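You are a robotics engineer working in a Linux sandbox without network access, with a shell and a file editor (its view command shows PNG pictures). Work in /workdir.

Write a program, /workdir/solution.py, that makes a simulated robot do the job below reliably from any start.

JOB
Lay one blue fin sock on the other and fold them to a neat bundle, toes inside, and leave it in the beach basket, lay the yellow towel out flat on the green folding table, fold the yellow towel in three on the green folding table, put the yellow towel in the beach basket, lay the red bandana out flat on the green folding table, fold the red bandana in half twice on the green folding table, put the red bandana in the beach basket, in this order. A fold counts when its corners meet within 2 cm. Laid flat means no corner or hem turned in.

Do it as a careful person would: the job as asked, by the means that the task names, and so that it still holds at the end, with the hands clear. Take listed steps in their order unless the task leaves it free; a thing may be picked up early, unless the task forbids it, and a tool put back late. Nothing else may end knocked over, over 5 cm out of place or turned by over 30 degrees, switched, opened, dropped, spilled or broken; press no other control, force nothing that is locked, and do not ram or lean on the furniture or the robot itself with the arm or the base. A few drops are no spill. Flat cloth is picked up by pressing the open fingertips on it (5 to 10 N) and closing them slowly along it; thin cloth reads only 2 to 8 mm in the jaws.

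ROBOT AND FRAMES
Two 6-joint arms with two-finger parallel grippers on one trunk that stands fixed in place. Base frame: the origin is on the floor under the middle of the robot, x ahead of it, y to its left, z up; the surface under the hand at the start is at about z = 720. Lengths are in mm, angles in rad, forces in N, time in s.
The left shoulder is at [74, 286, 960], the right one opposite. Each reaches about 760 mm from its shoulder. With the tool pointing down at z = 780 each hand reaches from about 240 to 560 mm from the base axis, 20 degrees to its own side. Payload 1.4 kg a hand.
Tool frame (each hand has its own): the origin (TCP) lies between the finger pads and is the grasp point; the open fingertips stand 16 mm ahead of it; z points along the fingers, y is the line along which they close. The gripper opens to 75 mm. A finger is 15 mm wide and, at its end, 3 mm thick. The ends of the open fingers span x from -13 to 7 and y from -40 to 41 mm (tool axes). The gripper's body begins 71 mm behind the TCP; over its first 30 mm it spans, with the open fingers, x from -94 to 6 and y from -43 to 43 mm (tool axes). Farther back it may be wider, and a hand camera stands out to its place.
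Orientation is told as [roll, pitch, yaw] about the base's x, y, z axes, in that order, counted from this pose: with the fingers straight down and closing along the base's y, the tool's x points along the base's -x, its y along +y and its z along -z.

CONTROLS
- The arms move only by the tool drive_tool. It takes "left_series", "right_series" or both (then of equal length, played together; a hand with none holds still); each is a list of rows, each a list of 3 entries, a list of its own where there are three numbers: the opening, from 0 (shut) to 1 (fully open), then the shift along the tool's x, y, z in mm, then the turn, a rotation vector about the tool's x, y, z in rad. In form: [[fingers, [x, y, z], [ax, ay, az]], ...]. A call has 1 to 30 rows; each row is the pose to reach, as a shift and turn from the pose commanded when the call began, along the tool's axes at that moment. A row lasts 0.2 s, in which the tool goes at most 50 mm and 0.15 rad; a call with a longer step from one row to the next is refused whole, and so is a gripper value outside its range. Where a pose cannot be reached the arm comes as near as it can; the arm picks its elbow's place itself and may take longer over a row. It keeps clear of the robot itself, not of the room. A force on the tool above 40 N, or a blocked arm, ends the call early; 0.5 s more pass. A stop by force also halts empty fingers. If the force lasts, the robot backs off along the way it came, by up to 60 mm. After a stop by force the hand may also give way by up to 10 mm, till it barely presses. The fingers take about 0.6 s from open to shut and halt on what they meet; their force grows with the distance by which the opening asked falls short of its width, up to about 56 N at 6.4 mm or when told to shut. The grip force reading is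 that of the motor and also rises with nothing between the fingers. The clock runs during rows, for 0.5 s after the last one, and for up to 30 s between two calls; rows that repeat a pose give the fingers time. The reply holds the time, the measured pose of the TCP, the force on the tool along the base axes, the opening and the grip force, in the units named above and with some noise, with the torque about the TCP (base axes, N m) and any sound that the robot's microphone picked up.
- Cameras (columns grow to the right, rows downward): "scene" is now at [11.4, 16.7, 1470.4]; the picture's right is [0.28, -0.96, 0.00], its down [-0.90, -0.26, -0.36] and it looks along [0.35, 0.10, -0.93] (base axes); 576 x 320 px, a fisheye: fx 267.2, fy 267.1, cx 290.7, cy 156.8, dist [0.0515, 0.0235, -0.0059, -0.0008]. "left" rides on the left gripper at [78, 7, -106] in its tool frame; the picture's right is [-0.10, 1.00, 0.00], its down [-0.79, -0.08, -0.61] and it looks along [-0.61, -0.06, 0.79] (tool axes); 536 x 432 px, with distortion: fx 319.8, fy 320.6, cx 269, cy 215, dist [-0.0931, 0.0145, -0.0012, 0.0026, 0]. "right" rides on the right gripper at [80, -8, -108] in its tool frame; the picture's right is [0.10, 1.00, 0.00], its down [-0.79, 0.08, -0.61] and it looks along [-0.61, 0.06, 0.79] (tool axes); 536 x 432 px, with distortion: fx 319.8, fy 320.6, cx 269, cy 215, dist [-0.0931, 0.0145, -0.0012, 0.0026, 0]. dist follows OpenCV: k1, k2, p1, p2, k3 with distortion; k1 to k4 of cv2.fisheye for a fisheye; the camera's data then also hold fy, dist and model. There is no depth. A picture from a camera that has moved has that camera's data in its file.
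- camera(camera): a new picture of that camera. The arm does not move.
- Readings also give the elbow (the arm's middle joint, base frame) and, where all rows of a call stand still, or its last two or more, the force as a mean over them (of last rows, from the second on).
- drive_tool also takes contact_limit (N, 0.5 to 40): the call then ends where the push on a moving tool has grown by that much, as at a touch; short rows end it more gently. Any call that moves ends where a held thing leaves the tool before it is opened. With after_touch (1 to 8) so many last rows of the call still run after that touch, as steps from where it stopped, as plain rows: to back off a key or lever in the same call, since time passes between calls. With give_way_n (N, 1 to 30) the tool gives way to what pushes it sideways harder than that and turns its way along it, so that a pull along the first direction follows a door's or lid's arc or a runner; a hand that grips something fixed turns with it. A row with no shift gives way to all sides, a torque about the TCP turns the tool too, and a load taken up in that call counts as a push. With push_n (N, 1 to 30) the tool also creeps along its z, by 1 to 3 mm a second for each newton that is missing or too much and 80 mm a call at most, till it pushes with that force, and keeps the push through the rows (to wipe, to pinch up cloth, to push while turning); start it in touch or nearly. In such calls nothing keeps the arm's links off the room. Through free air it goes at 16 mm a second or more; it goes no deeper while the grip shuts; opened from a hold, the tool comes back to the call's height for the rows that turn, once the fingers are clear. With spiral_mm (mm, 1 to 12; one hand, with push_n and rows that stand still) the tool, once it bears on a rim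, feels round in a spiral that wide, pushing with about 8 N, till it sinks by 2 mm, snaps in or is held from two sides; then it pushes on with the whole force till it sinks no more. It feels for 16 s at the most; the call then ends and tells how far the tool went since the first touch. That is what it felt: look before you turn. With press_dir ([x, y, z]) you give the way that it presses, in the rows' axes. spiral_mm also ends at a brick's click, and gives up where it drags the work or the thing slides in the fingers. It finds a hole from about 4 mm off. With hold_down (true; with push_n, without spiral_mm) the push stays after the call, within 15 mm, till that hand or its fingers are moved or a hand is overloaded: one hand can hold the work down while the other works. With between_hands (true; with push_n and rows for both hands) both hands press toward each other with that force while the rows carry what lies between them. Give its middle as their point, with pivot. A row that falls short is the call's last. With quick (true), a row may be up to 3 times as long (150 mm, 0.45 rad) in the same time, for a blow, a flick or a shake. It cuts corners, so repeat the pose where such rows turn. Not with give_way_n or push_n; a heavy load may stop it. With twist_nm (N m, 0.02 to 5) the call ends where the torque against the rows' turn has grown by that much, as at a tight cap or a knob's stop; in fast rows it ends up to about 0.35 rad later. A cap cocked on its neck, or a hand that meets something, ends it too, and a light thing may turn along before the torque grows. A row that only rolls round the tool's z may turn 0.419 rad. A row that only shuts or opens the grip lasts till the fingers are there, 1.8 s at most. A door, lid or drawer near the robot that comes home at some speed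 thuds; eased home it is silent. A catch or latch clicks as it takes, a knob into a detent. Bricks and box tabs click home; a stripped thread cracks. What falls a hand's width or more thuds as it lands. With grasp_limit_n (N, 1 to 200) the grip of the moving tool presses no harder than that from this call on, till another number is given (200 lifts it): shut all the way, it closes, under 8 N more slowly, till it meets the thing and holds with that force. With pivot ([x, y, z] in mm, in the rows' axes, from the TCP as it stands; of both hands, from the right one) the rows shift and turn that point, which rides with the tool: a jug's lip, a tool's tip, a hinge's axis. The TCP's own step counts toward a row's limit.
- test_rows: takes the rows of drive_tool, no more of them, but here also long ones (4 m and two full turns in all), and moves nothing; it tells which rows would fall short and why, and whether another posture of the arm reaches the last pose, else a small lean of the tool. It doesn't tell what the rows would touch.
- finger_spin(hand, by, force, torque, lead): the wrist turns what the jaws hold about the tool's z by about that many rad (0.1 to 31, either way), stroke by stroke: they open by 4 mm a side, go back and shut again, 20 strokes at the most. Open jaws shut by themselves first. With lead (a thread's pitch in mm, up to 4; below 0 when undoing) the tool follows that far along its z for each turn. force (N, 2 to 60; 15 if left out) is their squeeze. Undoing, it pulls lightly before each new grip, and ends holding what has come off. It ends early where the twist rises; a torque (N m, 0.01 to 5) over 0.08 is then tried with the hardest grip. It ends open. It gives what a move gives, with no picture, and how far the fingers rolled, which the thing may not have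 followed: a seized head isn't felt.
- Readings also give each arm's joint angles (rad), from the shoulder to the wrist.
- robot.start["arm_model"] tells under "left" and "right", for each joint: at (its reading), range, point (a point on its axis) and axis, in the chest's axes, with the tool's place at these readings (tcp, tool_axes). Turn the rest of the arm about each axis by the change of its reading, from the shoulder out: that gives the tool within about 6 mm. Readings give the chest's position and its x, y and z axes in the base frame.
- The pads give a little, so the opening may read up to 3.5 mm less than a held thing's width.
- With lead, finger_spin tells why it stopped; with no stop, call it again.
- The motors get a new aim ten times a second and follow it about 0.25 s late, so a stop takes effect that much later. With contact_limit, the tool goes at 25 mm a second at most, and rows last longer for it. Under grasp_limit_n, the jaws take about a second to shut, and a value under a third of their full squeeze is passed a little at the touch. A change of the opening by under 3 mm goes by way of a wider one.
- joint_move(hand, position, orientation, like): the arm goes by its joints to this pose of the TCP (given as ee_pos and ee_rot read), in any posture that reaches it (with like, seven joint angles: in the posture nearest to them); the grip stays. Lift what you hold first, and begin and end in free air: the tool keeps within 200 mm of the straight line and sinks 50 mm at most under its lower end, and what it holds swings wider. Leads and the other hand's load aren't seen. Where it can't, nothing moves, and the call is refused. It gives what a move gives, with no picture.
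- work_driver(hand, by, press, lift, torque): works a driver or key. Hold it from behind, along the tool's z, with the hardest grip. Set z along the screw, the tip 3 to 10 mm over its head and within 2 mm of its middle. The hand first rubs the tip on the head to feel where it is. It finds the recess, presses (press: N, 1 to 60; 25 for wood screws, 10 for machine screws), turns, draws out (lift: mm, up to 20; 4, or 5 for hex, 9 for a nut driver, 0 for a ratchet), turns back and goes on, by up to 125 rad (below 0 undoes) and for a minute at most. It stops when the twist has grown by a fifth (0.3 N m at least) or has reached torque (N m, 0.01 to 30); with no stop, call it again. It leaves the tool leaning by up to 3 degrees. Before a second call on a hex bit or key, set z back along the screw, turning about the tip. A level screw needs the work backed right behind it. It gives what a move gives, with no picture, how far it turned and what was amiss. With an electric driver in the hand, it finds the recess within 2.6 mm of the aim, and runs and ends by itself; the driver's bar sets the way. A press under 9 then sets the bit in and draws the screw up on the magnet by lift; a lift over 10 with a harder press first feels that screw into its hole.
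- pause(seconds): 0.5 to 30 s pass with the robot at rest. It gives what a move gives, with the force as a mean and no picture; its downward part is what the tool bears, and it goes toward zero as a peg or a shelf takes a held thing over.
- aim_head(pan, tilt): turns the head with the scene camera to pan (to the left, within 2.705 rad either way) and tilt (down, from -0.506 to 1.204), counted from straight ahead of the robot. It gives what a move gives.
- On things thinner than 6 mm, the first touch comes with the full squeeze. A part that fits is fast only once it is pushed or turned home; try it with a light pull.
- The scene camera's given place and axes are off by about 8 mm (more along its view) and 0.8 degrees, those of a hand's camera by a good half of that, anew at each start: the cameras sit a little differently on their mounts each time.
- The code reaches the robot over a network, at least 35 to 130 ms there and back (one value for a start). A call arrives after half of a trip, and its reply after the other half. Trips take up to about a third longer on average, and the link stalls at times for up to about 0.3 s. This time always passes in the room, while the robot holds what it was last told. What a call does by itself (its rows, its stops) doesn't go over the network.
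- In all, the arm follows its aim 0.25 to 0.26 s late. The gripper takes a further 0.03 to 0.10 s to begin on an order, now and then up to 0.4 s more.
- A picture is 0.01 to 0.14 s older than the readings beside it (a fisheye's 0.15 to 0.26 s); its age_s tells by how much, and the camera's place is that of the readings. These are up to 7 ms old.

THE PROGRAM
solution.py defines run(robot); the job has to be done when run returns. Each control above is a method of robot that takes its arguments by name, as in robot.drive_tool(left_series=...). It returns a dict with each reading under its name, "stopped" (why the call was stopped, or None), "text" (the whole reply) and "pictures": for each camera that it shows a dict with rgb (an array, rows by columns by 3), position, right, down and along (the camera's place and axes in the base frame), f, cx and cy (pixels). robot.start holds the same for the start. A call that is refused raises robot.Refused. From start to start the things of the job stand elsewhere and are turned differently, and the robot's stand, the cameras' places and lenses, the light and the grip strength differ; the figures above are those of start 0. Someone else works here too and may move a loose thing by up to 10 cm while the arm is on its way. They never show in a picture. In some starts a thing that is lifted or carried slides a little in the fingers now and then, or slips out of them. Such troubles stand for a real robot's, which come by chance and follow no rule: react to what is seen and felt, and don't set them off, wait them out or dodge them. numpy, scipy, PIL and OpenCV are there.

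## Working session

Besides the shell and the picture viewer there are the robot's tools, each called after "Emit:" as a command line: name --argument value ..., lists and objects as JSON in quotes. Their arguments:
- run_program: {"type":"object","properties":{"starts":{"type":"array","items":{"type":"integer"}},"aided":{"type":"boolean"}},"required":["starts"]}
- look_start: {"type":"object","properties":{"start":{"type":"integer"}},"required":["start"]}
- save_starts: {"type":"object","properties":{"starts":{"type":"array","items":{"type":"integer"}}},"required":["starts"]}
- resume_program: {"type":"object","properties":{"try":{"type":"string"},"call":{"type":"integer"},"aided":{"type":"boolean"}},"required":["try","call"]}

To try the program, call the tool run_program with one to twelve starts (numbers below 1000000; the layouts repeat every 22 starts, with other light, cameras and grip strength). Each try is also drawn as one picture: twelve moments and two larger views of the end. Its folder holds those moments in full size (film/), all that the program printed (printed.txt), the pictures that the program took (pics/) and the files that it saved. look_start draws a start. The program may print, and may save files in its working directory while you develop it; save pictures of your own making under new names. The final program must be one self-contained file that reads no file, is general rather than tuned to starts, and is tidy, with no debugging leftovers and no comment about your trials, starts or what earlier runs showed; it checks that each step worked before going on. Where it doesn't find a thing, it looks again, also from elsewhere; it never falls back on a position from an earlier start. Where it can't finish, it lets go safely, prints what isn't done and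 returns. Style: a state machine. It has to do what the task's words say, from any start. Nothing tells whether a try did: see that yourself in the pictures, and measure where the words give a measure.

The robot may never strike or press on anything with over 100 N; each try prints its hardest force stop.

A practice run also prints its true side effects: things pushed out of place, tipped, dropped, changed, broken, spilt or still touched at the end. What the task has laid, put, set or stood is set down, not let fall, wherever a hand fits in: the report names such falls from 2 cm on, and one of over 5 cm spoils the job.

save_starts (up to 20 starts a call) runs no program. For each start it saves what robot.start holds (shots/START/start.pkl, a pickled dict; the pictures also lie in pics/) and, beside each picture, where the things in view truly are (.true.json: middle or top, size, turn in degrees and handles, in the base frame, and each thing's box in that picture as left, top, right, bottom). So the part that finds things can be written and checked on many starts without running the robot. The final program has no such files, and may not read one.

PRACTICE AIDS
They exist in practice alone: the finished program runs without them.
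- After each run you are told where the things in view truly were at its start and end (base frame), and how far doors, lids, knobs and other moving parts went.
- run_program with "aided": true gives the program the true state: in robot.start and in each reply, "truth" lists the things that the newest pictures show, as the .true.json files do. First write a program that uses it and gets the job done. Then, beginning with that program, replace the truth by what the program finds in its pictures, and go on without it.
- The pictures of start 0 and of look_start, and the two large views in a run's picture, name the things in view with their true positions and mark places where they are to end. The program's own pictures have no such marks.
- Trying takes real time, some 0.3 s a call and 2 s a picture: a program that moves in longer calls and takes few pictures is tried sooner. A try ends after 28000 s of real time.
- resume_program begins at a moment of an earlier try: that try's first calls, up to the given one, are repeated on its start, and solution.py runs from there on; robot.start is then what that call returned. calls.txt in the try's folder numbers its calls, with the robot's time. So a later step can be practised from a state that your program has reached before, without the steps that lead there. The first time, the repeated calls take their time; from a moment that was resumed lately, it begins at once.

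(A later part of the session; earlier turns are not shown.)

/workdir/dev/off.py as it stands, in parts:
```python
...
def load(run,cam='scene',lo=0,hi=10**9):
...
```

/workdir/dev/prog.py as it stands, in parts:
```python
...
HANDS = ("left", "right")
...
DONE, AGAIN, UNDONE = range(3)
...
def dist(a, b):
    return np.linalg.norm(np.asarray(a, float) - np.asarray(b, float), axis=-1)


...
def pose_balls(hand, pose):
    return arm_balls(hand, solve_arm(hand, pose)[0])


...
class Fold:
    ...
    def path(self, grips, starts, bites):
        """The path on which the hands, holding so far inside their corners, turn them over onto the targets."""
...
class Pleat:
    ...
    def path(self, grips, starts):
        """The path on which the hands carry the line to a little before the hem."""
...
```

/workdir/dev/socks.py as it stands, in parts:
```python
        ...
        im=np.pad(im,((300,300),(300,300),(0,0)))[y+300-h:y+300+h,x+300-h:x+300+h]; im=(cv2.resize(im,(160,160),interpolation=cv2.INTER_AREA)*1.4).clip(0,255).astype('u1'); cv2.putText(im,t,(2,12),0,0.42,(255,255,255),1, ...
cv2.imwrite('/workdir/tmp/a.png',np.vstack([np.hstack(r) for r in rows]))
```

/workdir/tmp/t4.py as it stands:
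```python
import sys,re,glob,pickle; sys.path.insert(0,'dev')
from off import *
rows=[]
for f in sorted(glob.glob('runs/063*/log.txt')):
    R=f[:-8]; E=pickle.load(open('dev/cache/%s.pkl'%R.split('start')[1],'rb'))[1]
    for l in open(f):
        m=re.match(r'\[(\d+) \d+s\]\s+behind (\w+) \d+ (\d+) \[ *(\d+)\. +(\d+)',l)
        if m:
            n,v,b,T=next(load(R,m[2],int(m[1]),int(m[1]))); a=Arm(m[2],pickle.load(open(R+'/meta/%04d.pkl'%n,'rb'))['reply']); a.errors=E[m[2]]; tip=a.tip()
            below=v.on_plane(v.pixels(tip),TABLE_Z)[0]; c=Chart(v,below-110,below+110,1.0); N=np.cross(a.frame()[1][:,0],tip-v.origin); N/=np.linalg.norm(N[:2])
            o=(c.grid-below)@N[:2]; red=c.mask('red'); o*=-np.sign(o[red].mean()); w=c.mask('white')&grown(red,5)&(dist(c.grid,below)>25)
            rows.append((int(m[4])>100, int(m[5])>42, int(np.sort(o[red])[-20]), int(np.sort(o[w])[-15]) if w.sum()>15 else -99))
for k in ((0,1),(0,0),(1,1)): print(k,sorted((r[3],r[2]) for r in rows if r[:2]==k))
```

```bash
cd /workdir && sed -i "s/w=c.mask('white')&grown(red,5)/w=c.mask('white')\&~grown(c.mask('green'),4)\&(c.image[...,1]>0.75*c.image[...,0])/" tmp/t4.py; python3 tmp/t4.py | tr -d ','; grep -n TABLE_COLOUR src/b_vision.py | head -1; for s in 4 6 11 14 20 2; do echo == $s; W=135 dev/ev 063 $s "FLAT|tug|smooth|pair|single|slide|QUAD 0|STATE|SETB" | sed -E 's/(pair [0-9.]+).*/\1/; s/sides \[[^]]*\] //; s/(slide .*\] -?[0-9.]+) [0-9]+ \[\[.*/\1/; s/FLAT //; s/T open//' | awk '/half DONE/{exit} /QUAD 0 \[[-0-9 ]*\] [-0-9.]* \[4/{next} {print}' | head -30; done
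```

```text
(0 1) [(13 29) (13 31) (16 31) (16 33) (23 35) (24 35) (24 41) (26 46) (28 38) (28 42) (29 43) (29 48) (31 50) (33 51) (35 48) (46 62)]
(0 0) [(-24 0) (-23 18) (-19 8) (-19 20) (-18 12) (-14 7) (-14 13) (-13 6) (-13 10) (-9 11) (-8 16) (-7 11) (-7 17) (-6 16) (-5 9) (-4 6) (-4 8) (-4 12) (-4 14) (-3 11) (-3 14) (-3 16) (-3 17) (-1 16) (-1 21) (0 21) (0 23) (1 14) (1 16) (2 12) (2 22) (3 20) (6 21) (7 19) (8 20) (8 23) (9 19) (12 25) (12 27)]
(1 1) [(-26 6) (-25 12) (-23 17) (-22 1) (-22 8) (-22 16) (-21 8) (-21 17) (-20 0) (-19 4) (-19 10) (-18 13) (-17 22) (-16 17) (-15 17) (-13 10) (-12 18) (-12 25) (-11 10) (-8 7) (-7 11) (1 16) (117 12) (126 6) (126 20) (132 11)]
3:TABLE_COLOUR = np.array([0.68, 1.0, 0.85], np.float32)
== 4
[37] STATE away DONE
[41] single 0.44 left [594.5 196.04 0.21 0.3 ]
[57] pair 0.40
[83] pair 2
[114] [-60 3 -59 -34] [-7 2 2 17] 1.71  0.84 top 35 z [15 1 1 5]
[114] slide [400.95 29.51] [433.95 3.77] 0.88
[132] [-18 -68 -2 -65] [36 -1 2 1] 5.01  0.82 top 26 z [16 1 1 13]
[132] slide [437.08 -2.26] [430.85 1.52] 1.60
[150] [-52 -28 -47 -20] [24 16 -11 1] 14.98  0.82 top 25 z [19 1 1 16]
[150] pair 1.23
[172] [-4 -3 2 -7] [2 3 7 5] 6.18  0.98 top 15 z [1 1 8 8] in [7 1 14 8]
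[172] STATE lay the out flat DONE
[174] [-3 -3 2 -7] [2 3 7 5] 6.29  0.98 top 15 z [1 1 8 8] in [7 1 14 8]
[192] QUAD 0 [518 -23] -0.04 [350 417 344 420] [108 2 3 99] 132.28 T [[0 0 1] [-347 172 1] [-14 399 19] [-17 413 4]] top 29
[192] STATE fold the in half UNDONE
[194] pair 3.30
[218] [-1 2 -6 -10] [5 10 2 5] 0.54  0.98 top 17 z [1 1 6 7] in [18 8 8 15]
[218] STATE lay the out flat DONE
[220] [-1 2 -5 -10] [5 11 2 5] 0.20  0.98 top 17 z [1 1 6 7] in [18 8 8 15]
[238] QUAD 0 [561 8] 0.08 [215 420 214 421] [3 6 4 3] 1.38 T [[-13 19 26] [-11 400 14] [-5 415 3] [-8 5 2]] top 26
== 6
[28] STATE away DONE
[31] single 0.34 left [626.85 257 0.02 0.4 ]
[47] pair 0.24
[72] pair 0.14
[96] pair 0.96
[117] [-4 -2 -11 -8] [88 5 2 14] 61.54  0.93 top 27 z [1 2 17 2] in [177 2 3 25]
[117] slide [439.49 -31.59] [453.7 -6.27] 1.41
[125] [-8 -1 -1 -7] [4 84 3 3] 59.57  0.93 top 16 z [1 2 1 2] in [11 175 6 6]
[125] pair 3.55
[148] [1 2 -1 -2] [1 3 5 0] 0.27  1 top 7 z [1 7 1 5] in [1 3 5 5]
[148] STATE lay the out flat DONE
[150] [1 3 -1 -2] [1 3 5 1] 0.46  1 top 7 z [1 7 1 5] in [1 3 5 5]
[150] slide [452 9.76] [487.36 -3.51] -0.03
[158] [1 2 1 -4] [1 2 4 1] 0  1 top 6 z [1 6 1 5] in [2 2 6 4]
[166] SETBACK a move fell short: stopped in row 6 right hand: the held thing left the tool; the commanded pose is now the measured
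[166] STATE fold the in half setback
[174] QUAD 0 [499 5] -0.01 [385 418 376 415] [1 3 4 13] 1.68 T [[-5 414 1] [-373 395 46] [-351 8 3] [-2 -1 5]] top 46
[174] STATE fold the in half UNDONE
[176] [-31 2 -40 -1] [1 2 4 13] 1.70  0.92 top 46 z [1 46 3 5] in [34 2 5 24]
[176] pair 1.39
[202] [-34 1 -18 -6] [-0 2 2 1] 12.84  0.93 top 18 z [1 17 2 7] in [27 4 5 22]
[202] smooth right [247.92 -192.34] [-37.48 -8.89]
[210] [-33 -0 -19 -8] [0 3 3 3] 17.61  0.92 top 18 z [1 17 4 6] in [30 5 5 22]
[210] smooth right [610.5 -212.94] [35.81 -4.94]
[218] [-33 3 -22 -3] [1 1 3 3] 13.73  0.94 top 18 z [1 18 2 6] in [32 3 6 23]
[218] smooth right [255.43 -209.93] [-36.37 -6.66]
[226] [-33 1 -21 -6] [2 1 3 4] 16.29  0.92 top 18 z [1 17 2 5] in [31 3 5 23]
[226] smooth right [620.42 -218.24] [36.39 -3.57]
[234] [-34 3 -21 -3] [1 2 3 4] 14.82  0.94 top 18 z [1 18 2 6] in [32 1 6 21]
[234] smooth right [274.21 -231.2 ] [-36.53 -8.68]
== 11
[28] STATE away DONE
[31] single 0.52 left [559.7 348.66 1.32 0.1 ]
[47] pair 0.30
[75] slide [430.32 13.51] [512.59 27.18] 1.09
[83] pair 2.45
[105] [-43 2 -32 -16] [4 4 2 4] 0  0.90 top 32 z [1 27 22 5]
[105] slide [435.93 5.31] [447.5 1.4] -1.60
[113] [-3 -34 -6 -39] [2 2 -6 8] 0  0.92 top 29 z [1 26 15 5] in [3 4 23 47]
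[113] slide [442.34 5.58] [450.77 -0.68] -1.54
[121] [-44 -34 -64 -3] [-0 -3 -15 6] 8.04  0.83 top 27 z [1 26 16 5]
[121] pair 4.28
[148] [-1 2 2 -3] [1 8 4 5] 0.62  1 top 13 z [9 12 1 13] in [3 10 4 9]
[148] STATE lay the out flat DONE
[150] [-1 2 3 -3] [1 9 4 5] 0.06  1 top 13 z [9 12 1 13] in [3 10 4 9]
[169] QUAD 0 [564 2] 0.01 [208 420 208 420] [3 1 2 2] 1.39 T [[1 7 7] [-7 0 7] [1 414 1] [-3 416 5]] top 15
== 14
[37] STATE away DONE
[41] single 0.95 left [491.99 188.41 -0.62 0 ]
[57] pair 1.09
[86] [-2 0 -7 -0] [9 1 2 1] 2.69  1 top 11 z [2 1 1 1] in [21 2 3 10]
[86] STATE lay the out flat DONE
[88] [-2 1 -7 -0] [9 1 3 1] 2.80  1 top 11 z [2 1 1 1] in [21 2 4 9]
[106] QUAD 0 [559 13] -0 [210 417 202 418] [-0 6 1 5] 3.11 T [[0 410 8] [-2 413 1] [-5 0 1] [-8 12 17]] top 17
== 20
[37] STATE away DONE
[41] single 0.61 left [618.17 386.7 -0 0.4 ]
[57] pair 0.49
[81] pair 1.38
[114] [-40 -2 -34 -7] [4 8 5 1] 2.01  0.91 top 28 z [20 13 1 3] in [41 18 6 29]
[114] slide [437.28 -6.76] [466.6 4.03] 0.87
[122] [-40 -7 -61 -3] [1 8 5 9] 2.69  0.88 top 27 z [16 13 1 3]
[122] pair 1.11
[144] [-5 -4 -2 -8] [8 2 7 2] 0.37  0.99 top 16 z [1 13 1 16] in [9 3 16 2]
[144] STATE lay the out flat DONE
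[146] [-5 -4 -2 -8] [8 2 8 2] 0.27  0.99 top 16 z [1 13 1 16] in [9 3 17 2]
[166] SETBACK the pinch missed the bandana
[166] STATE fold the in half setback
[171] [-8 -5 -2 -4] [10 2 6 2] 0  0.99 top 18 z [1 13 1 18] in [11 4 16 2]
[171] slide [442.49 -24.76] [486.2 5.72] -0.03
[179] [-2 2 1 -4] [12 1 7 4] 0  1 top 18 z [1 13 1 18] in [13 4 17 4]
[209] QUAD 0 [597 9] -0.04 [207 419 220 417] [3 7 8 2] 2.66 T [[-18 12 1] [-60 415 12] [-9 409 9] [-5 7 1]] top 18
== 2
[28] STATE away DONE
[31] single 0.72 left [556.4 153.47 -1.08 0.2 ]
[47] pair 1.11
[73] pair 1.39
[90] SETBACK a move fell short: out of reach
[90] STATE lay the out flat setback
[91] SETBACK a move fell short: out of reach
[91] STATE lay the out flat setback
[92] SETBACK a move fell short: out of reach
[92] STATE lay the out flat setback
[93] SETBACK a move fell short: out of reach
[93] STATE lay the out flat setback
[94] SETBACK a move fell short: out of reach
[94] STATE lay the out flat setback
[95] SETBACK a move fell short: out of reach
[95] STATE lay the out flat setback
[96] SETBACK a move fell short: out of reach
[96] STATE lay the out flat setback
[97] SETBACK a move fell short: out of reach
[97] STATE lay the out flat setback
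[98] SETBACK a move fell short: out of reach
[98] STATE lay the out flat setback
[99] SETBACK a move fell short: out of reach
[99] STATE lay the out flat setback
[100] SETBACK a move fell short: out of reach
[100] STATE lay the out flat setback
[101] SETBACK a move fell short: out of reach
[101] STATE lay the out flat setback
[102] SETBACK a move fell short: out of reach
[102] STATE lay the out flat setback
```

```bash
cd /workdir && F=full W=330 dev/ev 063 2 "^\[(8[6-9]|9[0-2]) "; echo; F=full W=250 dev/ev 063 1 "out of reach|TEXT" | head -8;  F=full W=250 dev/ev 063 8 "out of reach|TEXT" | head -4
```

```text
[86] l [390 151.42 870 -1.57 0.12 0.26 0 ] off [4 -5 3] F [0.4 0.1 0.2] w 1.60
[86] r [390 -151.42 870 1.31 0.19 -0.22 0 ] off [4 -0 -2] F [0.3 0.3 0.5] w 1.90
[87] l [263 155.92 728 -1.57 0.09 0 0 ] off [8 -7 -0] F [0.6 -0.3 1.5] w 1.60
[87] r [263 -155.92 728 1.31 0.09 0.02 0 ] off [7 6 1] F [1.2 0.9 1.1] w 1.90
[88] l [251.2 155.92 728 -1.57 0.09 0 23.6 ] off [-1 2 -1] F [0.8 -0.3 0.5] w 23.70
[88] r [251.46 -152.83 728.29 1.31 0.09 0.02 23.9 ] off [0 1 -2] F [0.9 0 -0.1] w 24.40
[89] TEXT [right hand out of reach approached as far as the arm can: row 5 row 5: the arm would meet the other arm; short by 4.0 mm and 0.017 rad]
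[89] l [221.2 155.92 731.3 -1.57 -0.16 -0.28 23.6 ] off [2 -0 -0] F [-0.2 0.2 0.9] w 23.70
[89] r [222.48 -145.06 729.41 1.31 -0.06 0.12 23.9 ] off [6 1 0] F [-0.5 -0.4 0.1] w 24.40
[90] TEXT [left hand out of reach approached as far as the arm can: row 1 row 1: the arm would meet the other arm; short by 8.0 mm and 0.0 rad]
[90] l [251.2 155.92 776.3 -1.57 -0.16 -0.28 75 ] off [-29 1 -44] F [0.4 -0.3 -0.1] w 23.70
[90] r [251.46 -152.83 774.41 1.31 -0.06 0.12 75 ] off [-29 5 -37] F [-0.3 0.2 -0.1] w 24.40
[90] SETBACK a move fell short: out of reach
[90] STATE lay the out flat setback
[91] TEXT [left hand out of reach approached as far as the arm can: row 1 row 1: the arm would meet the other arm; short by 40.0 mm and 0.0 rad]
[91] l [290.18 441.13 935 0.55 0 0 50 ] off [-72 -281 -199] F [-0.7 -0.9 0.4] w 74.90
[91] SETBACK a move fell short: out of reach
[91] STATE lay the out flat setback
[92] TEXT [left hand out of reach approached as far as the arm can: row 1 row 1: the arm would meet the other arm; short by 41.0 mm and 0.035 rad]
[92] l [290.18 441.13 935 0.55 0 0 50 ] off [-70 -284 -200] F [0.1 0 -0.2] w 49.70
[92] SETBACK a move fell short: out of reach
[92] STATE lay the out flat setback

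[349] TEXT [left hand out of reach approached as far as the arm can: row 4 row 4: joint 3 at its end 1 is at the shoulder; short by 25.0 mm and 0.07 rad]
[349] SETBACK a move fell short: out of reach
[452] TEXT [left hand out of reach approached as far as the arm can: row 9 row 9: the arm would meet the other arm; short by 35.0 mm and 0.017 rad]
[452] SETBACK a move fell short: out of reach
[469] TEXT [left hand out of reach approached as far as the arm can: row 9 row 9: the arm would meet the other arm; short by 27.0 mm and 0.0 rad]
[469] SETBACK a move fell short: out of reach
[405] TEXT [right hand out of reach approached as far as the arm can: row 3 row 3: the arm is stretched; short by 6.0 mm and 0.0 rad]
[405] SETBACK a move fell short: out of reach
```

```bash
cd /workdir && sed -n 139,184p src/a_geometry.py; cat > tmp/t5.py <<'E'
import sys,re,glob; sys.path.insert(0,'dev')
from prog import *
ok=[]
for f in sorted(glob.glob('runs/*/full.txt')):
    P={}; ev={}; meet=set()
    for l in open(f):
        m=re.match(r'\[(\d+).*? ([lr]) \[(.*?)\] off \[(.*?)\]',l)
        if m: P['left' if m[2]=='l' else 'right']=np.array([float(x) for x in m[3].split()]); ev[int(m[1])]=dict(P)
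        if 'meet the other' in l: meet.add(int(l[1:].split()[0]))
    for n,P in ev.items():
        if len(P)<2 or len(P['left'])!=7 or (n-1 in meet and n-2 in meet): continue
        a,b=(pose_balls(h,P[h]) for h in HANDS); G=dist(a[:,None,:3],b[:,:3])-a[:,None,3]-b[:,3]
        if n in meet: print(f[5:-9],n,P['left'][:6].round(1),P['right'][:6].round(1),round(G.min()),np.unravel_index(G.argmin(),G.shape))
        else: ok.append((round(G.min()),*map(int,np.unravel_index(G.argmin(),G.shape))))
print(sorted(set(ok))[:60])
E
python3 tmp/t5.py | dev/lg | sed 's/np.int64//g'
```

```text
# Balls (x, y, z, radius) in the tool frame that cover the fingers, the gripper and its camera.
TOOL_BALLS = np.array([[-8, 0, -20, 14], [-25, 0, -50, 28], [-82, 36, -88, 32], [-82, -36, -88, 32], [-20, 38, -80, 29],
                       [-20, -38, -80, 29], [-44, 0, -130, 34], [25, 0, -115, 14], [85, 0, -112, 26]], float)
PLATE_MARGINS = np.array([8, 8, 8, 8, 8, 8, 8, 18, 0, 0])


def arm_balls(hand, q):
    """Balls (x, y, z, radius) that cover the arm; those of the tool come first."""
    chain, axes = arm_frames(hand, q)
    tool = np.column_stack([chain[4] + TOOL_BALLS[:, :3] @ axes.T, TOOL_BALLS[:, 3]])
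    links = np.vstack([chain[3], np.linspace(chain[2], chain[1], 7), np.linspace(chain[1], chain[0], 7)[1:]])
    return np.vstack([tool, np.column_stack([links, [54, 74] + [66] * 5 + [72] * 7])])


def plate_gap(hand, q):
    """How far the hand and wrist keep from the plate that carries the arms."""
    balls = arm_balls(hand, q)[1:len(TOOL_BALLS) + 2]
    plate = np.clip(balls[:, :3], [-100, -410, 0], [PLATE_FRONT, 410, 895])
    return (dist(balls[:, :3], plate) - np.minimum(balls[:, 3], 46) - PLATE_MARGINS).min()


def within_reach(hand, pose, spare=12.0):
    """Whether the arm takes this pose clear of its joint stops, its own plate and the table."""
    q, left_over = solve_arm(hand, pose)
    if left_over < spare or not (abs(q[0]) < 2.3 and -1.2 < q[1] < 1.95 and q[2] < 2.92
                                 and abs(q[3]) < 1.42 and abs(q[4]) < 1.3 and abs(q[5]) < 1.95):
        return False
    balls = arm_balls(hand, q)[2:len(TOOL_BALLS)]
    return bool(plate_gap(hand, q) > 13 and (balls[:, 2] - balls[:, 3] > TABLE_Z + 8).all())


def balls_gap(a, b):
    """The least distance between two sets of balls, or between each two of two rows of such sets."""
    a, b = a[..., :, None, :], b[..., None, :, :]
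    return (dist(a[..., :3], b[..., :3]) - a[..., 3] - b[..., 3]).min((-1, -2))


def pose_balls(hand, pose):
    return arm_balls(hand, solve_arm(hand, pose)[0])


def arms_gap(poses):
    """The distance between the two arms at these poses."""
    return balls_gap(*(pose_balls(hand, poses[hand]) for hand in HANDS))

008_start10 36 [419.8 45.6 795 -1 0 0 ] [518.5 -74.1 795 1.8 0.4 -0 ] -18 10 10
008_start10 42 [419.8 45.4 795 -1 0 0 ] [518 -73.8 795 1.8 0.4 -0 ] -18 10 10
008_start10 48 [419 47 795 -1 0 0] [518.6 -74.3 795 1.8 0.4 -0 ] -16 10 10
008_start10 49 [290.2 441.1 935 0.6 0 0 ] [290.2 -441.1 935 -0.6 0 0 ] 477 22 22
008_start6 46 [299.9 274.3 736 -1.4 0 0 ] [348.3 138.7 736 1.8 0.4 -0 ] -28 3 2
008_start6 55 [300.3 274.5 736 -1.3 0 0 ] [347.1 139.7 736 1.8 0.4 -0 ] -31 2 3
008_start6 64 [299.5 275.1 736 -1.4 0 0 ] [347 140.9 736 1.8 0.4 -0 ] -30 2 3
008_start6 65 [290.2 441.1 935 0.6 0 0 ] [290.2 -441.1 935 -0.6 0 0 ] 477 22 22
012_start10 86 [572 67.1 795 -0.4 0.4 -0 ] [227.5 81.9 795 1.2 0.1 -0 ] -37 17 10
012_start10 87 [290.2 441.1 935 0.6 0 0 ] [290.2 -441.1 935 -0.6 0 0 ] 477 22 22
012_start11 64 [523 230 799 -0.8 0 0 ] [277 230 799 -0.7 -0.1 0.2] -36 16 10
012_start11 85 [516.5 228 726 -0.8 0 0 ] [283.5 228 726 0.8 0.4 0.2] -38 17 10
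012_start11 86 [441.4 35.9 745 -0.8 0 0 ] [260 32 745 0.8 0 0 ] -71 14 10
012_start14 266 [470 130.7 1250 1 0.1 -1 ] [470 -130.7 1250 1.3 0.6 -0.8] 119 8 2
012_start14 270 [520 41.1 818 -0.6 0.2 0 ] [290.2 -441.1 935 -0.6 0 0 ] 383 16 20
012_start14 271 [520 41.1 818 -0.6 0.2 0 ] [290.2 -441.1 935 -0.6 0 0 ] 383 16 20
012_start20 92 [233.9 -119.6 736 -1.3 0 0 ] [536.8 -135.5 704 0.2 0.4 0 ] -43 10 18
012_start20 110 [470 131.6 1250 -2.2 -0.2 0.8] [470 -131.6 1250 -1.3 -0.1 1 ] 112 2 8
012_start20 113 [260 -102.2 818 -1.4 0 0 ] [446.8 -146.4 818 0 0 0 ] -52 10 15
012_start4 88 [537.2 101 795 -0.3 0.2 -0 ] [268.6 116.2 795 0.8 0.3 0 ] -27 16 10
012_start4 89 [290.2 441.1 935 0.6 0 0 ] [290.2 -441.1 935 -0.6 0 0 ] 477 22 22
012_start6 193 [470 162.4 1250 0.8 0.5 -0.9] [470 -162.4 1250 2.2 -0.2 -0.8] 182 8 3
012_start6 194 [520 192.1 745 -0.8 0 0 ] [266 180.9 745 1.5 0.2 -0.1] -65 18 10
018_start6 8 [650.3 205.6 780 -0.8 0.6 0 ] [274 177.8 780 1.5 0.3 -0 ] -16 17 10
018_start6 37 [283.1 -188.6 780 -0.8 0.4 -0 ] [594.7 -192.7 780 0.9 0.4 -0 ] -21 10 17
063_start1 452 [310 73.3 780 0.8 -0 -0 ] [582 73.3 780 0.8 0.7 -0.2] 20 10 10
063_start1 469 [308.1 73.2 780 0.8 -0 -0 ] [580.1 73.2 780 0.8 0.7 -0.2] 20 10 10
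063_start2 89 [221.2 155.9 731.3 -1.6 -0.2 -0.3] [222.5 -145.1 729.4 1.3 -0.1 0.1] 5 10 10
063_start2 90 [251.2 155.9 776.3 -1.6 -0.2 -0.3] [251.5 -152.8 774.4 1.3 -0.1 0.1] 14 10 10
[-59 13 10 -54 13 10 -49 10 17 -43 10 18 -42 10 17 -40 10 17 -38 14 10 -36 3 2 -36 10 13 -36 14 10 -35 3 2 -34 3 2 -34 10 18 -33 10 12 -33 13 10 -30 3 2 -29 3 2 -29 10 12 -29 10 18 -28 3 2 -28 13 10 -27 3 2 -26 3 2 -26 10 18 -26 17 10 -25 17 10 -24 3 2 -24 10 
```

```bash
cd /workdir && cat > dev/tw <<'E'
#!/bin/sh
R=$1; shift
for s in "$@"; do echo == $s; W=150 /workdir/dev/ev $R $s "FLAT|tug|smooth|pair|single|slide|QUAD|STATE.*DONE|SETB|\] IN|taut|shift" | sed -E 's/(pair [0-9.]+).*/\1/; s/sides \[[^]]*\] //; s/(slide).*\] (-?[0-9.]+ [0-9]+) \[\[.*/\1 \2/; s/FLAT //; s/T open//; s/ z \[[^]]*\]//; s/(taut [0-9]+).*length ([0-9]+).*/\1 \2/; s/STATE //; s/([0-9]{2,})\.[0-9]+/\1/g' | awk '/QUAD . \[[-0-9 ]*\] [-0-9.]* \[[45][0-9][0-9] [0-9]* [45]/{next} {print}' | uniq -f1 | awk '{ if ($2 ~ /^(pair|slide|taut|tug|smooth|single)/) {$1=""; printf " >%s",$0} else printf "\n%s",$0 }' | head -${N:-40}; echo; done
E
chmod +x dev/tw; dev/tw 063 0 7 8 10 1 3 | cut -c1-230
```

```text
== 0

[22] make room for the towel DONE > single 0.25 right [599 -380 -0.44 0.3 ] > slide 1.60 5200 > pair 2.45 > taut 156 524 > slide 1.54 5200 > slide -1.60 5200 > slide 1.45 5200
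[105] [-20 -19 -29 -3] [2 -0 22 49] 86  0.80 top 40 > slide -0.88 5980
[122] [-11 -36 -4 -7] [-0 4 59 32] 76  0.81 top 38 > slide -1.60 5200
[131] [-25 -17 -38 -1] [2 9 58 4] 74  0.82 top 37 > pair 1.78 > taut 247 396 > slide -1.57 5439 > pair 4.16 > taut 258 500
[193] [-51 -1 -54 -2] [-2 2 1 -4] 1.37  0.91 top 23 in [47 7 10 19] > slide 1.60 5200
[201] [-56 -3 -64 -2] [1 2 -6 2] 6.16  0.88 top 21 > pair 3.11 > taut 439 392
[225] [-5 -3 -8 -0] [2 1 -5 -2] 8.37  1 top 8 in [11 8 14 4] > smooth left [309 209 ] [-5.58 11]
[233] [-7 -3 -7 0] [2 0 -3 -2] 9.33  1 top 8 in [11 8 12 4] > smooth left [307 210] [-5.26 10]
[241] [-7 -4 -7 -0] [2 0 -4 -2] 8.35  1 top 8 in [11 8 12 4] > smooth left [308 211] [-6.11 10 ]
[249] [-7 -4 -6 0] [2 0 -4 -2] 8.70  1 top 8 in [11 8 12 3] > smooth left [599 195] [7.09 9.14]
[257] [-4 -2 -6 -0] [2 1 -4 -2] 8.55  1 top 8 in [9 8 12 3] > smooth left [308 211] [-4.6 9.51]
[265] [-4 -2 -5 -0] [2 1 -4 -2] 7.21  1 top 8 in [10 8 11 4]
[265] lay the towel out flat DONE > slide -1.52 5585
[276] fold the towel in three UNDONE
[278] [-4 -9 -16 -35] [7 1 -1 -2] 10  0.91 top 21 in [11 5 19 5] > smooth right [241 -139] [-2.17 -38]
[286] [-6 -9 -16 -15] [-0 2 -1 -2] 10  0.94 top 17 in [6 6 19 4] > smooth left [688 177 ] [17 14]
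[294] [-5 -6 -4 -14] [-1 1 -2 -2] 3.30  0.98 top 15 in [5 5 12 5] > smooth right [244 -157] [-6.52 -17]
[302] [-1 -5 -4 -8] [1 2 -3 -2] 3.13  0.99 top 13 in [4 6 11 4]
[302] lay the towel out flat DONE
[304] [-1 -6 -4 -8] [1 1 -2 -1] 2.82  0.99 top 13 in [4 6 11 4]
[323] QUAD 0 [307 -13] -3.10 [161 305 167 307] [-2 6 4 6] 0 T [[-152 -4 13] [-156 291 16] [5 302 4] [5 4 3]] top 26
[323] fold the towel in three DONE > slide 0.04 5200
[349] put the towel in the basket DONE
[353] IN 1 41364 [277 146 285 161] T [[-147 83 39] [120 -26 25] [46 -144 72] [-63 -58 7]] top 72
[353] check the towel in the basket DONE > single 1.09 right [393 -313 -0.57 0 ] > pair 0.15 > taut 504 280 > slide 1.02 5200 > pair 2.54 > taut 375 428
[433] [-35 -9 -47 -35] [0 1 8 -8] 19  0.86 top 31 > slide 1.60 6494
[441] [-20 -35 -4 -37] [2 -5 1 3] 11  0.88 top 31 > smooth right [253 -216] [-20 -40]
[449] [-17 -38 -5 -37] [1 -6 4 3] 11  0.89 top 31 > smooth right [644 -216] [22 -39]
[457] [-16 -31 -1 -38] [1 -6 -0 5] 8.03  0.91 top 31 in [9 36 6 5] > smooth right [267 -259] [-17 -41 ]
[465] [-15 -34 -2 -35] [1 -5 2 4] 8.87  0.90 top 31 > smooth right [263 -296] [-13 -39]
[482] [-14 -36 -3 -36] [1 -5 2 10] 9.89  0.89 top 31 > smooth right [259 -332] [-11 -41 ]
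[500] [-13 -36 -6 -34] [2 -7 1 23] 9.46  0.90 top 31 > slide 1.36 5950
[509] [-39 -8 -52 -24] [4 -11 24 -12] 30  0.80 top 33 > pair 1.73 > taut 343 412
[536] [-2 -6 -12 -36] [8 2 8 -0] 20  0.92 top 22 in [21 11 19 31] > smooth left [258 164] [-13 39]
[544] [-7 -13 -12 -38] [8 3 11 -2] 23  0.91 top 23 in [8 10 21 28] > smooth left [253 194] [-12 41]
[552] [-7 -18 -16 -38] [8 2 8 -2] 23  0.90 top 23 > smooth left [251 229] [-14 42]
[569] [-7 -18 -18 -38] [15 2 9 -2] 23  0.90 top 23 > tug corner left [184 -106] 15
[593] [-13 -9 -17 -48] [24 3 6 -2] 17  0.90 top 22 > slide -1.60 6131 > slide -1.52 6162
[619] [-22 -62 -15 -48] [-1 -9 6 10] 17  0.83 top 35 > slide -0.21 5200

== 7

[19] make room for the towel DONE > single 0.46 left [323 343 1.28 0 ]
[30] SETBACK the towel does not hang from the hands > single 0.42 left [530 294 1.19 0 ] > pair 0.41 > taut 183 436 > pair 0.73 > taut 551 216 > slide -1.60 5200 > slide -0.51 5200 > pair 2.79 > taut 270 496
[149] [-3 -1 -3 -2] [5 1 2 -2] 0.62  1 top 11 in [9 4 10 4]
[149] lay the towel out flat DONE
[151] [-3 -1 -4 -2] [5 -0 2 -2] 0.73  1 top 11 in [9 4 9 4]
[179] QUAD 0 [292 16] -3.10 [175 298 177 298] [1 5 4 -1] 0 T [[-9 292 9] [7 2 3] [-172 -1 6] [-172 294 24]] top 26
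[179] fold the towel in three DONE > slide -0.50 5200
[217] put the towel in the basket DONE
[221] IN 1 43676 [288 148 277 177] T [[-91 79 7] [71 147 63] [132 12 7] [-144 -88 10]] top 63
[221] check the towel in the basket DONE > single 0.89 left [648 206 -0.43 0.5 ] > pair 0.63 > taut 441 308 > slide 1.10 5200 > pair 1.60 > taut 378 452
[294] [-36 -0 -33 -10] [-3 4 3 -0] 2.91  0.91 top 25 in [23 5 7 27] > smooth right [610 -223 ] [39 -5.62]
[302] [-36 -2 -37 -5] [-1 3 3 2] 1.37  0.92 top 26 in [24 6 6 30] > smooth left [254 191] [-40 7.75]
[310] [-40 -4 -33 -4] [-2 3 2 1] 1.62  0.90 top 26 > slide 1.60 7302
[318] [-4 -34 -2 -35] [-0 -4 3 7] 0  0.92 top 26 in [32 20 5 7] > smooth right [256 -198] [-4.9 -38]
[326] [-3 -40 -2 -35] [-1 -8 2 9] 0.61  0.91 top 26 in [30 21 4 8] > slide 1.45 6244
[334] [-55 -5 -38 -5] [6 -3 -9 5] 2.73  0.88 top 26 > pair 2.99 > taut 391 388
[371] [-4 2 1 -3] [12 2 22 3] 2.62  0.99 top 12 in [16 4 49 4] > tug corner left [679 161] 21
[385] [-5 -27 -5 -3] [10 4 15 3] 2.98  0.97 top 19 in [14 6 53 3] > tug corner left [679 142] 15
[399] [-5 -1 -6 -3] [10 4 37 3] 35  0.96 top 18 in [15 5 78 3] > pair 1.58 > taut 345 408
[430] [-4 -5 2 -3] [12 3 23 1] 0.18  0.99 top 12 in [16 4 53 1] > tug corner left [668 191] 23
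[444] [-4 -25 -11 -4] [10 2 39 1] 20  0.96 top 20 in [12 5 106 2] > tug corner left [668 180] 38
[458] [-5 -11 -17 -6] [9 3 38 2] 34  0.96 top 23 in [14 6 90 2] > slide -1.56 7049
[466] [-24 6 -52 -9] [-0 93 -23 13] 65  0.81 top 26 > pair 1.73 > taut 354 400
[497] [-4 0 2 -2] [3 27 2 13] 1.45  0.98 top 12 in [9 56 5 11] > tug corner right [658 -202] 27
[511] [-5 -3 -1 -2] [3 26 3 9] 3.76  0.98 top 12 in [8 60 4 9] > tug corner right [663 -201] 26
[525] [-9 -13 -2 -4] [4 23 3 8] 2.85  0.98 top 15 in [8 59 5 9] > tug corner right [679 -208] 23
[539] [-15 -4 -2 -4] [4 25 4 7] 0  0.97 top 13 in [7 63 6 9] > tug corner right [684 -220] 24
[553] [-9 -5 -1 -3] [4 27 3 9] 4.59  0.98 top 13 in [7 68 5 10] > tug corner right [696 -223 ] 26
[567] [-14 -14 -2 -3] [2 28 3 8] 0.97  0.97 top 14 in [7 69 4 8] > pair 3.18 > taut 380 404
[597] [-3 -4 2 -2] [2 25 3 18] 2.23  0.98 top 11 in [6 60 6 15] > tug corner right [667 -179] 25
[611] [-13 -18 -3 -3] [2 34 3 12] 6.64  0.96 top 19 in [6 85 5 13] > tug corner right [669 -176] 34
[625] [-9 -14 -3 -3] [2 37 4 14] 9.35  0.96 top 14 in [5 80 5 13] > tug corner right [684 -186] 36
[639] [-22 -22 -3 -3] [3 42 3 12] 35  0.95 top 24 in [6 99 6 13] > pair 1.59
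== 8

[32] lay one sock on the other DONE
[48] fold the toes in DONE
[64] fold the cuffs over DONE
[80] put the socks in the basket DONE
[84] IN 10572 [126 114] T [[147 -57 27] [108 -124 19] [64 -78 28] [71 -27 15] [158 -54 21] [109 -121 34] [63 -98 18] [79 -53 6]] top 55
[84] check the socks in the basket DONE
[88] shift left [672 272] [558 412] [638 380]
[100] make room for the towel DONE > single 0.45 left [325 205 0.2 0 ] > pair 0.43 > taut 147 432 > pair 0.55 > taut 471 308
[198] [-3 -1 -9 -2] [-0 2 -1 -3] 6.68  0.99 top 9 in [6 7 8 6]
[198] lay the towel out flat DONE > slide -0.85 5980 > slide -0.41 5980 > slide -0.40 5200
[235] [-7 -1 -18 -1] [1 3 1 1] 6.04  0.97 top 16 in [5 6 13 4]
[235] fold the towel in three UNDONE
[237] [-7 -0 -17 -0] [1 2 1 1] 5.76  0.97 top 16 in [5 6 13 4] > smooth left [231 122] [-20 0.92]
[245] [-7 -0 -12 -1] [2 2 1 1] 6.22  0.97 top 13 in [5 6 12 3]
[245] lay the towel out flat DONE
[247] [-7 -0 -12 -1] [2 2 1 1] 5.93  0.97 top 13 in [5 6 12 4]
[275] QUAD 0 [308 -13] -3.01 [190 301 201 313] [5 16 4 16] 1.93 T [[-2 296 9] [1 5 1] [-177 -16 5] [-200 279 10]] top 34
[275] fold the towel in three UNDONE > pair 1.70 > taut 245 472
[328] [3 1 3 -9] [1 2 1 9] 0.02  0.99 top 14 in [3 5 5 10]
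[328] lay the towel out flat DONE
[341] [3 3 3 -9] [1 2 3 8] 0.75  0.99 top 14 in [3 5 5 10] > slide 0 5200
[350] [-6 -0 -3 -9] [-2 3 2 5] 5.20  0.97 top 13 in [2 11 3 7]
[378] QUAD 0 [308 1] 3.01 [175 299 183 303] [3 4 8 3] 0.03 T [[-171 297 7] [-160 2 26] [-1 5 8] [4 294 3]] top 29
[378] fold the towel in three UNDONE > pair 3.26 > taut 275 320
[405] SETBACK a move fell short: out of reach > single 0.45 left [512 86 -1.61 0.1 ] > pair 0.34 > taut 389 252
[450] [-49 -3 -46 -10] [35 -0 2 1] 34  0.86 top 31 > slide -1.60 5362
[458] [-10 -38 -7 -25] [2 5 54 -1] 65  0.84 top 28 > pair 3.69 > taut 272 492
[491] [-9 -1 -10 -12] [3 1 0 -3] 3.89  0.97 top 13 in [4 3 7 8]
[491] lay the towel out flat DONE
[504] [-10 -1 -11 -12] [3 2 1 -2] 3.40  0.97 top 13 in [2 3 7 9]
[533] QUAD 0 [290 5] 3.13 [166 302 170 300] [0 -1 5 1] 0 T [[-162 0 11] [-168 297 6] [6 291 6] [15 1 5]] top 30
[533] fold the towel in three DONE > slide -0.48 5200
[571] put the towel in the basket DONE
[575] IN 1 47412 [330 147 309 164] T [[133 -10 10] [-153 -87 7] [-126 100 7] [94 135 61]] top 61
[575] check the towel in the basket DONE > single 0.42 left [533 332 1.16 0 ] > pair 0.11 > taut 432 264 > pair 0.59
== 10

[19] make room for the towel DONE > single 0.28 left [379 347 0.78 0 ] > pair 0.07 > taut 464 212 > pair 1.81 > taut 249 416 > pair 0.97 > taut 182 504 > pair 0.79 > taut 552 220 > pair 0.75 > taut 429 256
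[194] [-7 -4 -10 -3] [0 57 2 4] 50  0.93 top 24 in [1 81 4 8] > pair 1.72 > taut 337 312
[215] [-32 -2 -35 -1] [-1 38 -1 2] 40  0.91 top 22 in [5 121 6 3] > slide 1.55 5575
[223] [-9 -20 -15 -18] [-2 49 2 1] 50  0.90 top 27 > slide 1.60 5200
[231] [-17 1 -19 -5] [-3 77 6 2] 69  0.88 top 26 > pair 3.55 > taut 471 388
[254] [-10 -5 -5 -7] [-2 0 1 -2] 2.36  1 top 14 in [8 3 3 3]
[254] lay the towel out flat DONE > slide 1.54 5200
[265] [-19 -13 -7 -14] [-1 -2 1 3] 12  0.95 top 17 in [10 13 3 4]
[265] fold the towel in three UNDONE
[267] [-19 -12 -6 -14] [-1 -1 1 2] 12  0.95 top 17 in [10 13 3 4] > slide 0.06 5200
[275] [-37 -1 -14 -10] [-1 -1 4 2] 12  0.96 top 21 in [9 10 12 2] > pair 3.41 > taut 272 512
[307] [-9 -2 -19 -15] [4 -4 1 -1] 3.86  0.97 top 15 in [8 4 6 8] > smooth left [678 175] [21 6.58]
[325] [-7 -3 -6 -7] [3 -4 -0 -2] 1.79  1 top 15 in [6 4 5 3]
[325] lay the towel out flat DONE
[338] [-7 -3 -5 -7] [2 -2 -1 -3] 1.62  1 top 15 in [6 4 4 3] > slide -0.07 5200
[347] [-5 -2 -8 -5] [2 -4 1 -2] 1.30  1 top 15 in [3 3 4 3]
[366] QUAD 0 [338 0] 3.09 [189 301 187 298] [6 1 8 1] 0 T [[-5 292 9] [-1 0 5] [-185 6 9] [-185 299 14]] top 25
[366] fold the towel in three UNDONE > pair 1.92 > taut 253 520
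[390] [-54 -1 -55 -5] [-2 2 2 -1] 1.81  0.91 top 17 in [48 2 4 40] > slide -1.60 5200
[398] [-64 -4 -63 -4] [0 -3 2 -5] 2.55  0.87 top 17 > pair 3.78 > taut 418 388
[429] [-59 -3 -40 -1] [-1 -0 1 -7] 4.17  0.91 top 23 in [48 5 1 22] > slide -0.88 5980
[437] [-41 -8 -19 -11] [1 -15 36 -0] 43  0.89 top 24 > pair 1.56 > taut 277 312 > pair 0.69 > taut 255 328 > pair 0.38 > taut 204 336 > pair 0.70 > taut 343 296 > pair 2.79 > taut 328 296
[548] [-43 -4 -45 -20] [63 -2 -1 19] 56  0.82 top 35 > slide -1.60 5200 > slide -0.22 5200
[564] [-7 -39 8 -18] [5 1 118 -2] 88  0.80 top 22 > pair 2.79 > taut 263 528
[587] [-9 -1 -19 -20] [4 2 2 -5] 2.20  0.96 top 23 in [7 5 6 7] > slide 1.60 5200
[595] [-9 -2 -21 -8] [-3 1 -2 -2] 1.81  0.97 top 16 in [7 4 3 6] > smooth right [338 -239] [-11 -23]
[603] [-8 -1 -7 -4] [-3 1 0 -2] 4.05  0.99 top 16 in [6 3 2 2]
[603] lay the towel out flat DONE > slide -0.86 5980 > slide -0.40 5980 > slide -0.38 5200
[649] [-14 -3 -6 -2] [3 3 29 1] 36  0.94 top 26 in [6 12 47 2]
[649] fold the towel in three UNDONE
[651] [-14 -5 -6 -2] [3 4 28 0] 37  0.94 top 26 in [5 12 47 2] > pair 3.66
== 1

[19] make room for the towel DONE > single 0.25 left [278 301 -0.06 -0.1 ] > pair 0.05
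[58] SETBACK the right arm cannot reach [276 176 780] > slide 0.36 5200
[73] SETBACK the right arm cannot reach [305 227 699] > slide 0.33 5200
[88] SETBACK the right arm cannot reach [303 214 702] > slide 0.33 5200 > slide -0.53 5200 > pair 1.71 > taut 285 312 > slide 1.60 5212 > pair 4.14
[159] SETBACK a move fell short: stopped in row 9 left hand: the held thing left the tool; the commanded pose is now the measured one > pair 0.10 > taut 313 344 > pair 1.07 > taut 197 396 > pair 0.87 > taut 162 496 > slide -1.40 5
[280] SETBACK the pinch missed the towel > slide 1.45 5200 > slide -1.50 5200 > pair 0.24 > taut 175 524 > slide -1.60 5200 > pair 1.54 > taut 445 276
[349] SETBACK a move fell short: out of reach > pair 1.27 > taut 353 300 > pair 1.75 > taut 369 320
[405] [-3 -23 12 -17] [2 -25 58 -1] 47  0.92 top 23 in [9 8 130 13] > slide -0.82 5980
[413] [-7 -8 -28 -3] [30 2 36 2] 37  0.90 top 35 > pair 1.83 > taut 300 328
[433] [-51 11 -56 39] [32 49 27 30] 47  0.82 top 34 > slide -1.50 5646
[450] [-43 -12 -50 5] [33 8 1 44] 56  0.79 top 36 > slide -1.60 5200
[452] SETBACK a move fell short: out of reach > slide -1.60 5200
[469] SETBACK a move fell short: out of reach > slide -1.60 5200
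[494] [-21 -1 -29 5] [44 43 8 7] 66  0.83 top 35 > pair 4.17
[497] SETBACK the towel is not where it was seen
[501] [-21 -1 -29 5] [44 43 8 7] 66  0.83 top 35 > slide -1.58 5200 > pair 0.88 > taut 559 224
[535] SETBACK a move fell short: stopped in row 4 right hand: the arm was blocked hand on something outside; the commanded pose is now the measur > slide 1.60 5200 > slide -1.01 5200 > slide 0.76 5980 > slide 1.60 5200 > slide 1.2
== 3

[19] shift left [656 113] [366 -169] [302 -233]
[40] shift right [318 -255] [302 -409] [302 -313]
[62] make room for the towel DONE > single 0.42 right [452 -7.6 0.5 0.1 ] > pair 0.11
[85] SETBACK the towel is not where it was seen > pair 0.06
[122] SETBACK the towel does not hang from the hands
[137] SETBACK the towel is not in view
```

```bash
cd /workdir && cat > dev/pk.py <<'E'
"""pk.py width cols run start:call ... : debug pictures nearest to those calls"""
import sys,cv2,numpy as np,glob
w=int(sys.argv[1]); n=int(sys.argv[2]); out=[]
for a in sys.argv[4:]:
    s,ks=a.split(':')
    for k in ks.split(','):
        fs=sorted(glob.glob(f'/workdir/runs/{sys.argv[3]}_start{s}/dbg/*.jpg'))[::-1]; f=min(fs,key=lambda f:abs(int(f.split('/')[-1].split('_')[1])-int(k)))
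        im=cv2.imread(f); H,W=im.shape[:2]
        if W>900: im=im[max(0,H-660):H-30,max(0,W//2-400):W//2+300]
        elif W>600: im=im[80:-80,50:-50]
        im=cv2.resize(im,(w,int(w*0.9)),interpolation=cv2.INTER_AREA); cv2.putText(im,s+' '+f.split('/')[-1][5:-4],(3,12),0,0.42,(255,255,255),1,cv2.LINE_AA); out.append(im)
while len(out)%n: out.append(out[0]*0)
cv2.imwrite('/workdir/tmp/a.png',np.vstack([np.hstack(out[i:i+n]) for i in range(0,len(out),n)]))
E
python3 dev/pk.py 260 6 063 0:193,225,433,536,323,353 7:294,371,385,497,179,221 10:390,429,366 8:275,533,575
```

```text
(no output)
```

View /workdir/tmp/a.png

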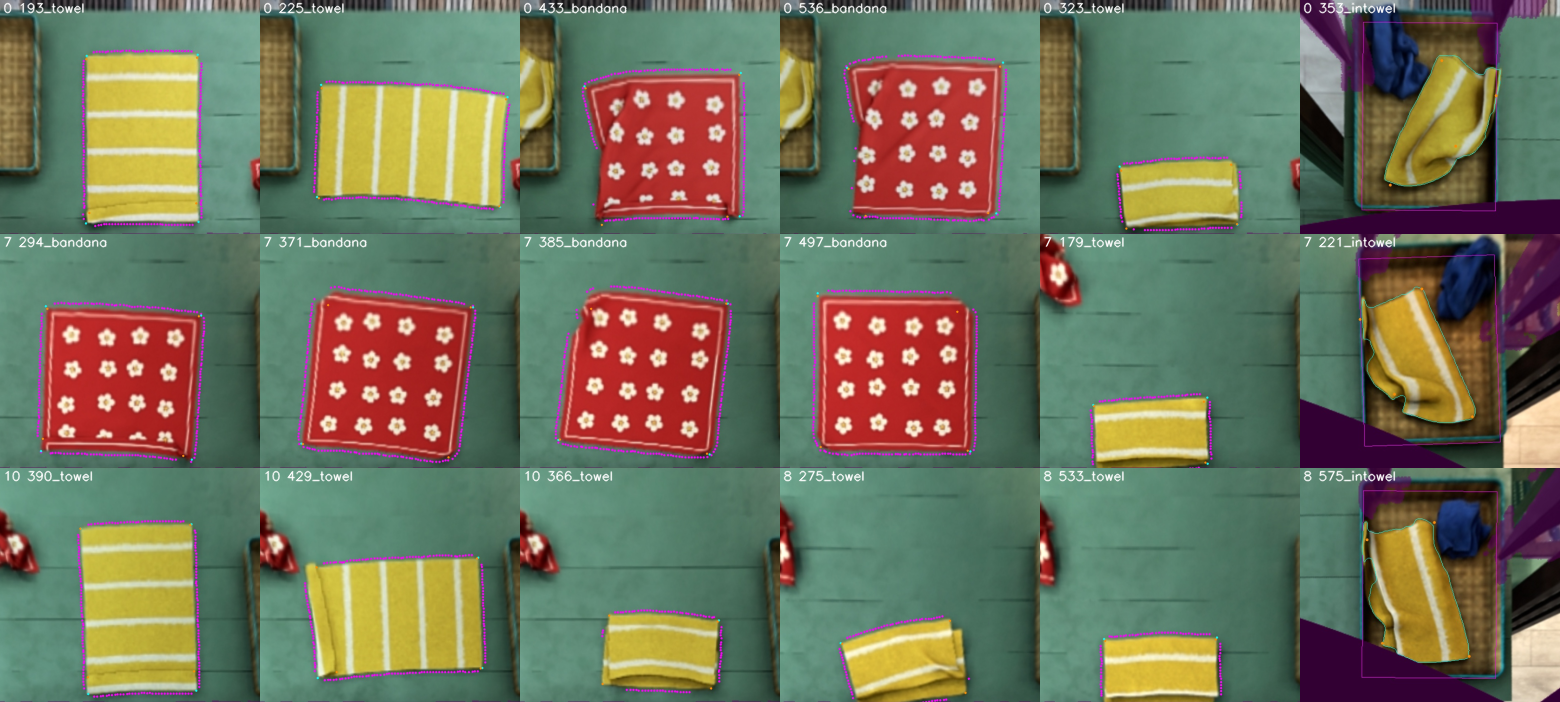

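```bash
cd /workdir && cat > dev/mp.py <<'E'
"""mp.py width cols run start:call,call ... : raw pictures nearest to those calls"""
import sys,cv2,numpy as np,glob,pickle
w=int(sys.argv[1]); n=int(sys.argv[2]); out=[]
for a in sys.argv[4:]:
    s,ks=a.split(':')
    for k in ks.split(','):
        f=min(glob.glob(f'/workdir/runs/{sys.argv[3]}_start{s}/meta/*.pkl'),key=lambda f:abs(int(f[-8:-4])-int(k)-.1)); d=pickle.load(open(f,'rb')); im=d['picture']['rgb'][...,::-1]
        im=im[:,80:500] if d['camera']=='scene' else im[:320,50:480]
        im=cv2.resize(im,(w,w*3//4),interpolation=cv2.INTER_AREA); cv2.putText(im,s+' '+f[-7:-4]+d['camera'][0],(3,12),0,0.42,(255,255,255),1,cv2.LINE_AA); out.append(im)
while len(out)%n: out.append(out[0]*0)
cv2.imwrite('/workdir/tmp/a.png',np.vstack([np.hstack(out[i:i+n]) for i in range(0,len(out),n)]))
E
F=full W=150 dev/ev 063 3 "^\[(8[3-9]|9[0-9]|1[0-2][0-9]) .*(pair|PINCH|closer|STOP|SETB|taut|TEXT)"; F=full W=150 dev/ev 063 3 "^\[(10[89]|11[0-9]|12[0-5]) " | head -24;  python3 dev/mp.py 310 5 063 7:373,379,499,505 3:89,122 10:358,359,360,361 8:267,268,269,270,320
```

```text
[84] closer left [474.81 -74.52] [-5.77 1.1 ]
[85] SETBACK the towel is not where it was seen
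[88] pair 0.06 0.06 [0.25 0.45] [[434  -76  -0.55 0.3  1.85] [337  -308  -0.91 0  -0.4 ]]
[90] closer left [431.11 -62.96] [1.64 3.66]
[91] closer right [321.54 -306.98] [-0.5 8.53]
[95] PINCH towel 0 0.04 [[435 -73] 0.26 0.3 8.1 4.5 #1:25 [336 -299] -0.26 0.0 5.4 4.8 #2:125]
[122] SETBACK the towel does not hang from the hands
[108] l [450 203.26 1250 1.31 0.29 -1.1 0 ] off [-0 0 -7] F [0.8 -0.5 0.4] w 4.20
[108] r [450 -245.26 1250 -1.31 0.29 1.1 0 ] off [-0 0 -6] F [0.3 -0.7 -0.4] w 4.30
[109] l [450 212.26 1250 1.31 0.29 -1.1 0 ] off [0 -1 -8] F [0.7 0.1 -0.5] w 4.20
[109] r [450 -254.26 1250 -1.31 0.29 1.1 0 ] off [-1 1 -6] F [0.3 0.3 0.7] w 4.30
[110] l [450 221.26 1250 1.31 0.29 -1.1 0 ] off [0 -1 -8] F [-0.2 -1.2 -1.3] w 4.20
[110] r [450 -263.26 1250 -1.31 0.29 1.1 0 ] off [-1 -0 -6] F [0.1 0.4 -0.7] w 4.30
[111] l [450 230.26 1250 1.31 0.29 -1.1 0 ] off [1 -0 -9] F [0 -0.2 -1 ] w 4.20
[111] r [450 -272.26 1250 -1.31 0.29 1.1 0 ] off [-2 -1 -6] F [-0.6 1.1 0.1] w 4.30
[112] l [450 239.26 1250 1.31 0.29 -1.1 0 ] off [0 -1 -7] F [1.6 -0.7 1.1] w 4.20
[112] r [450 -281.26 1250 -1.31 0.29 1.1 0 ] off [-2 -0 -5] F [-0.6 0.9 -1.3] w 4.30
[113] l [450 248.26 1250 1.31 0.29 -1.1 0 ] off [-1 1 -8] F [0.2 -0.8 0.1] w 4.20
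[113] r [450 -290.26 1250 -1.31 0.29 1.1 0 ] off [-2 -1 -4] F [-0.5 0.1 -1.7] w 4.30
[114] l [450 257.26 1250 1.31 0.29 -1.1 0 ] off [-1 1 -7] F [0.1 -1.2 -1.4] w 4.20
[114] r [450 -299.26 1250 -1.31 0.29 1.1 0 ] off [-1 -1 -3] F [-1.4 0.6 -0.4] w 4.30
[115] l [450 266.26 1250 1.31 0.29 -1.1 0 ] off [-2 0 -6] F [-0.6 -0.4 -1.4] w 4.20
[115] r [450 -308.26 1250 -1.31 0.29 1.1 0 ] off [-2 -1 -4] F [-0.4 0.8 -2.7] w 4.30
[116] l [450 275.26 1250 1.31 0.29 -1.1 0 ] off [-2 0 -7] F [-0.5 -0.7 -0.5] w 4.20
[116] r [450 -317.26 1250 -1.31 0.29 1.1 0 ] off [-1 -1 -6] F [-1.2 0.7 -2.4] w 4.30
[117] l [450 284.26 1250 1.31 0.29 -1.1 0 ] off [-3 1 -6] F [0.8 -0.3 -1.5] w 4.20
[117] r [450 -326.26 1250 -1.31 0.29 1.1 0 ] off [-2 -1 -4] F [0.2 0.2 -0.3] w 4.30
[118] l [450 293.26 1250 1.31 0.29 -1.1 0 ] off [-2 0 -6] F [0.3 -0.4 -1.4] w 4.20
[118] r [450 -335.26 1250 -1.31 0.29 1.1 0 ] off [-2 1 -4] F [-2.4 0.8 -3.1] w 4.30
[119] l [450 302.26 1250 1.31 0.29 -1.1 0 ] off [-1 -1 -8] F [0 -0.7 -1.5] w 4.20
[119] r [450 -344.26 1250 -1.31 0.29 1.1 0 ] off [-1 -0 -6] F [-0.4 0 -1.4] w 4.30
```

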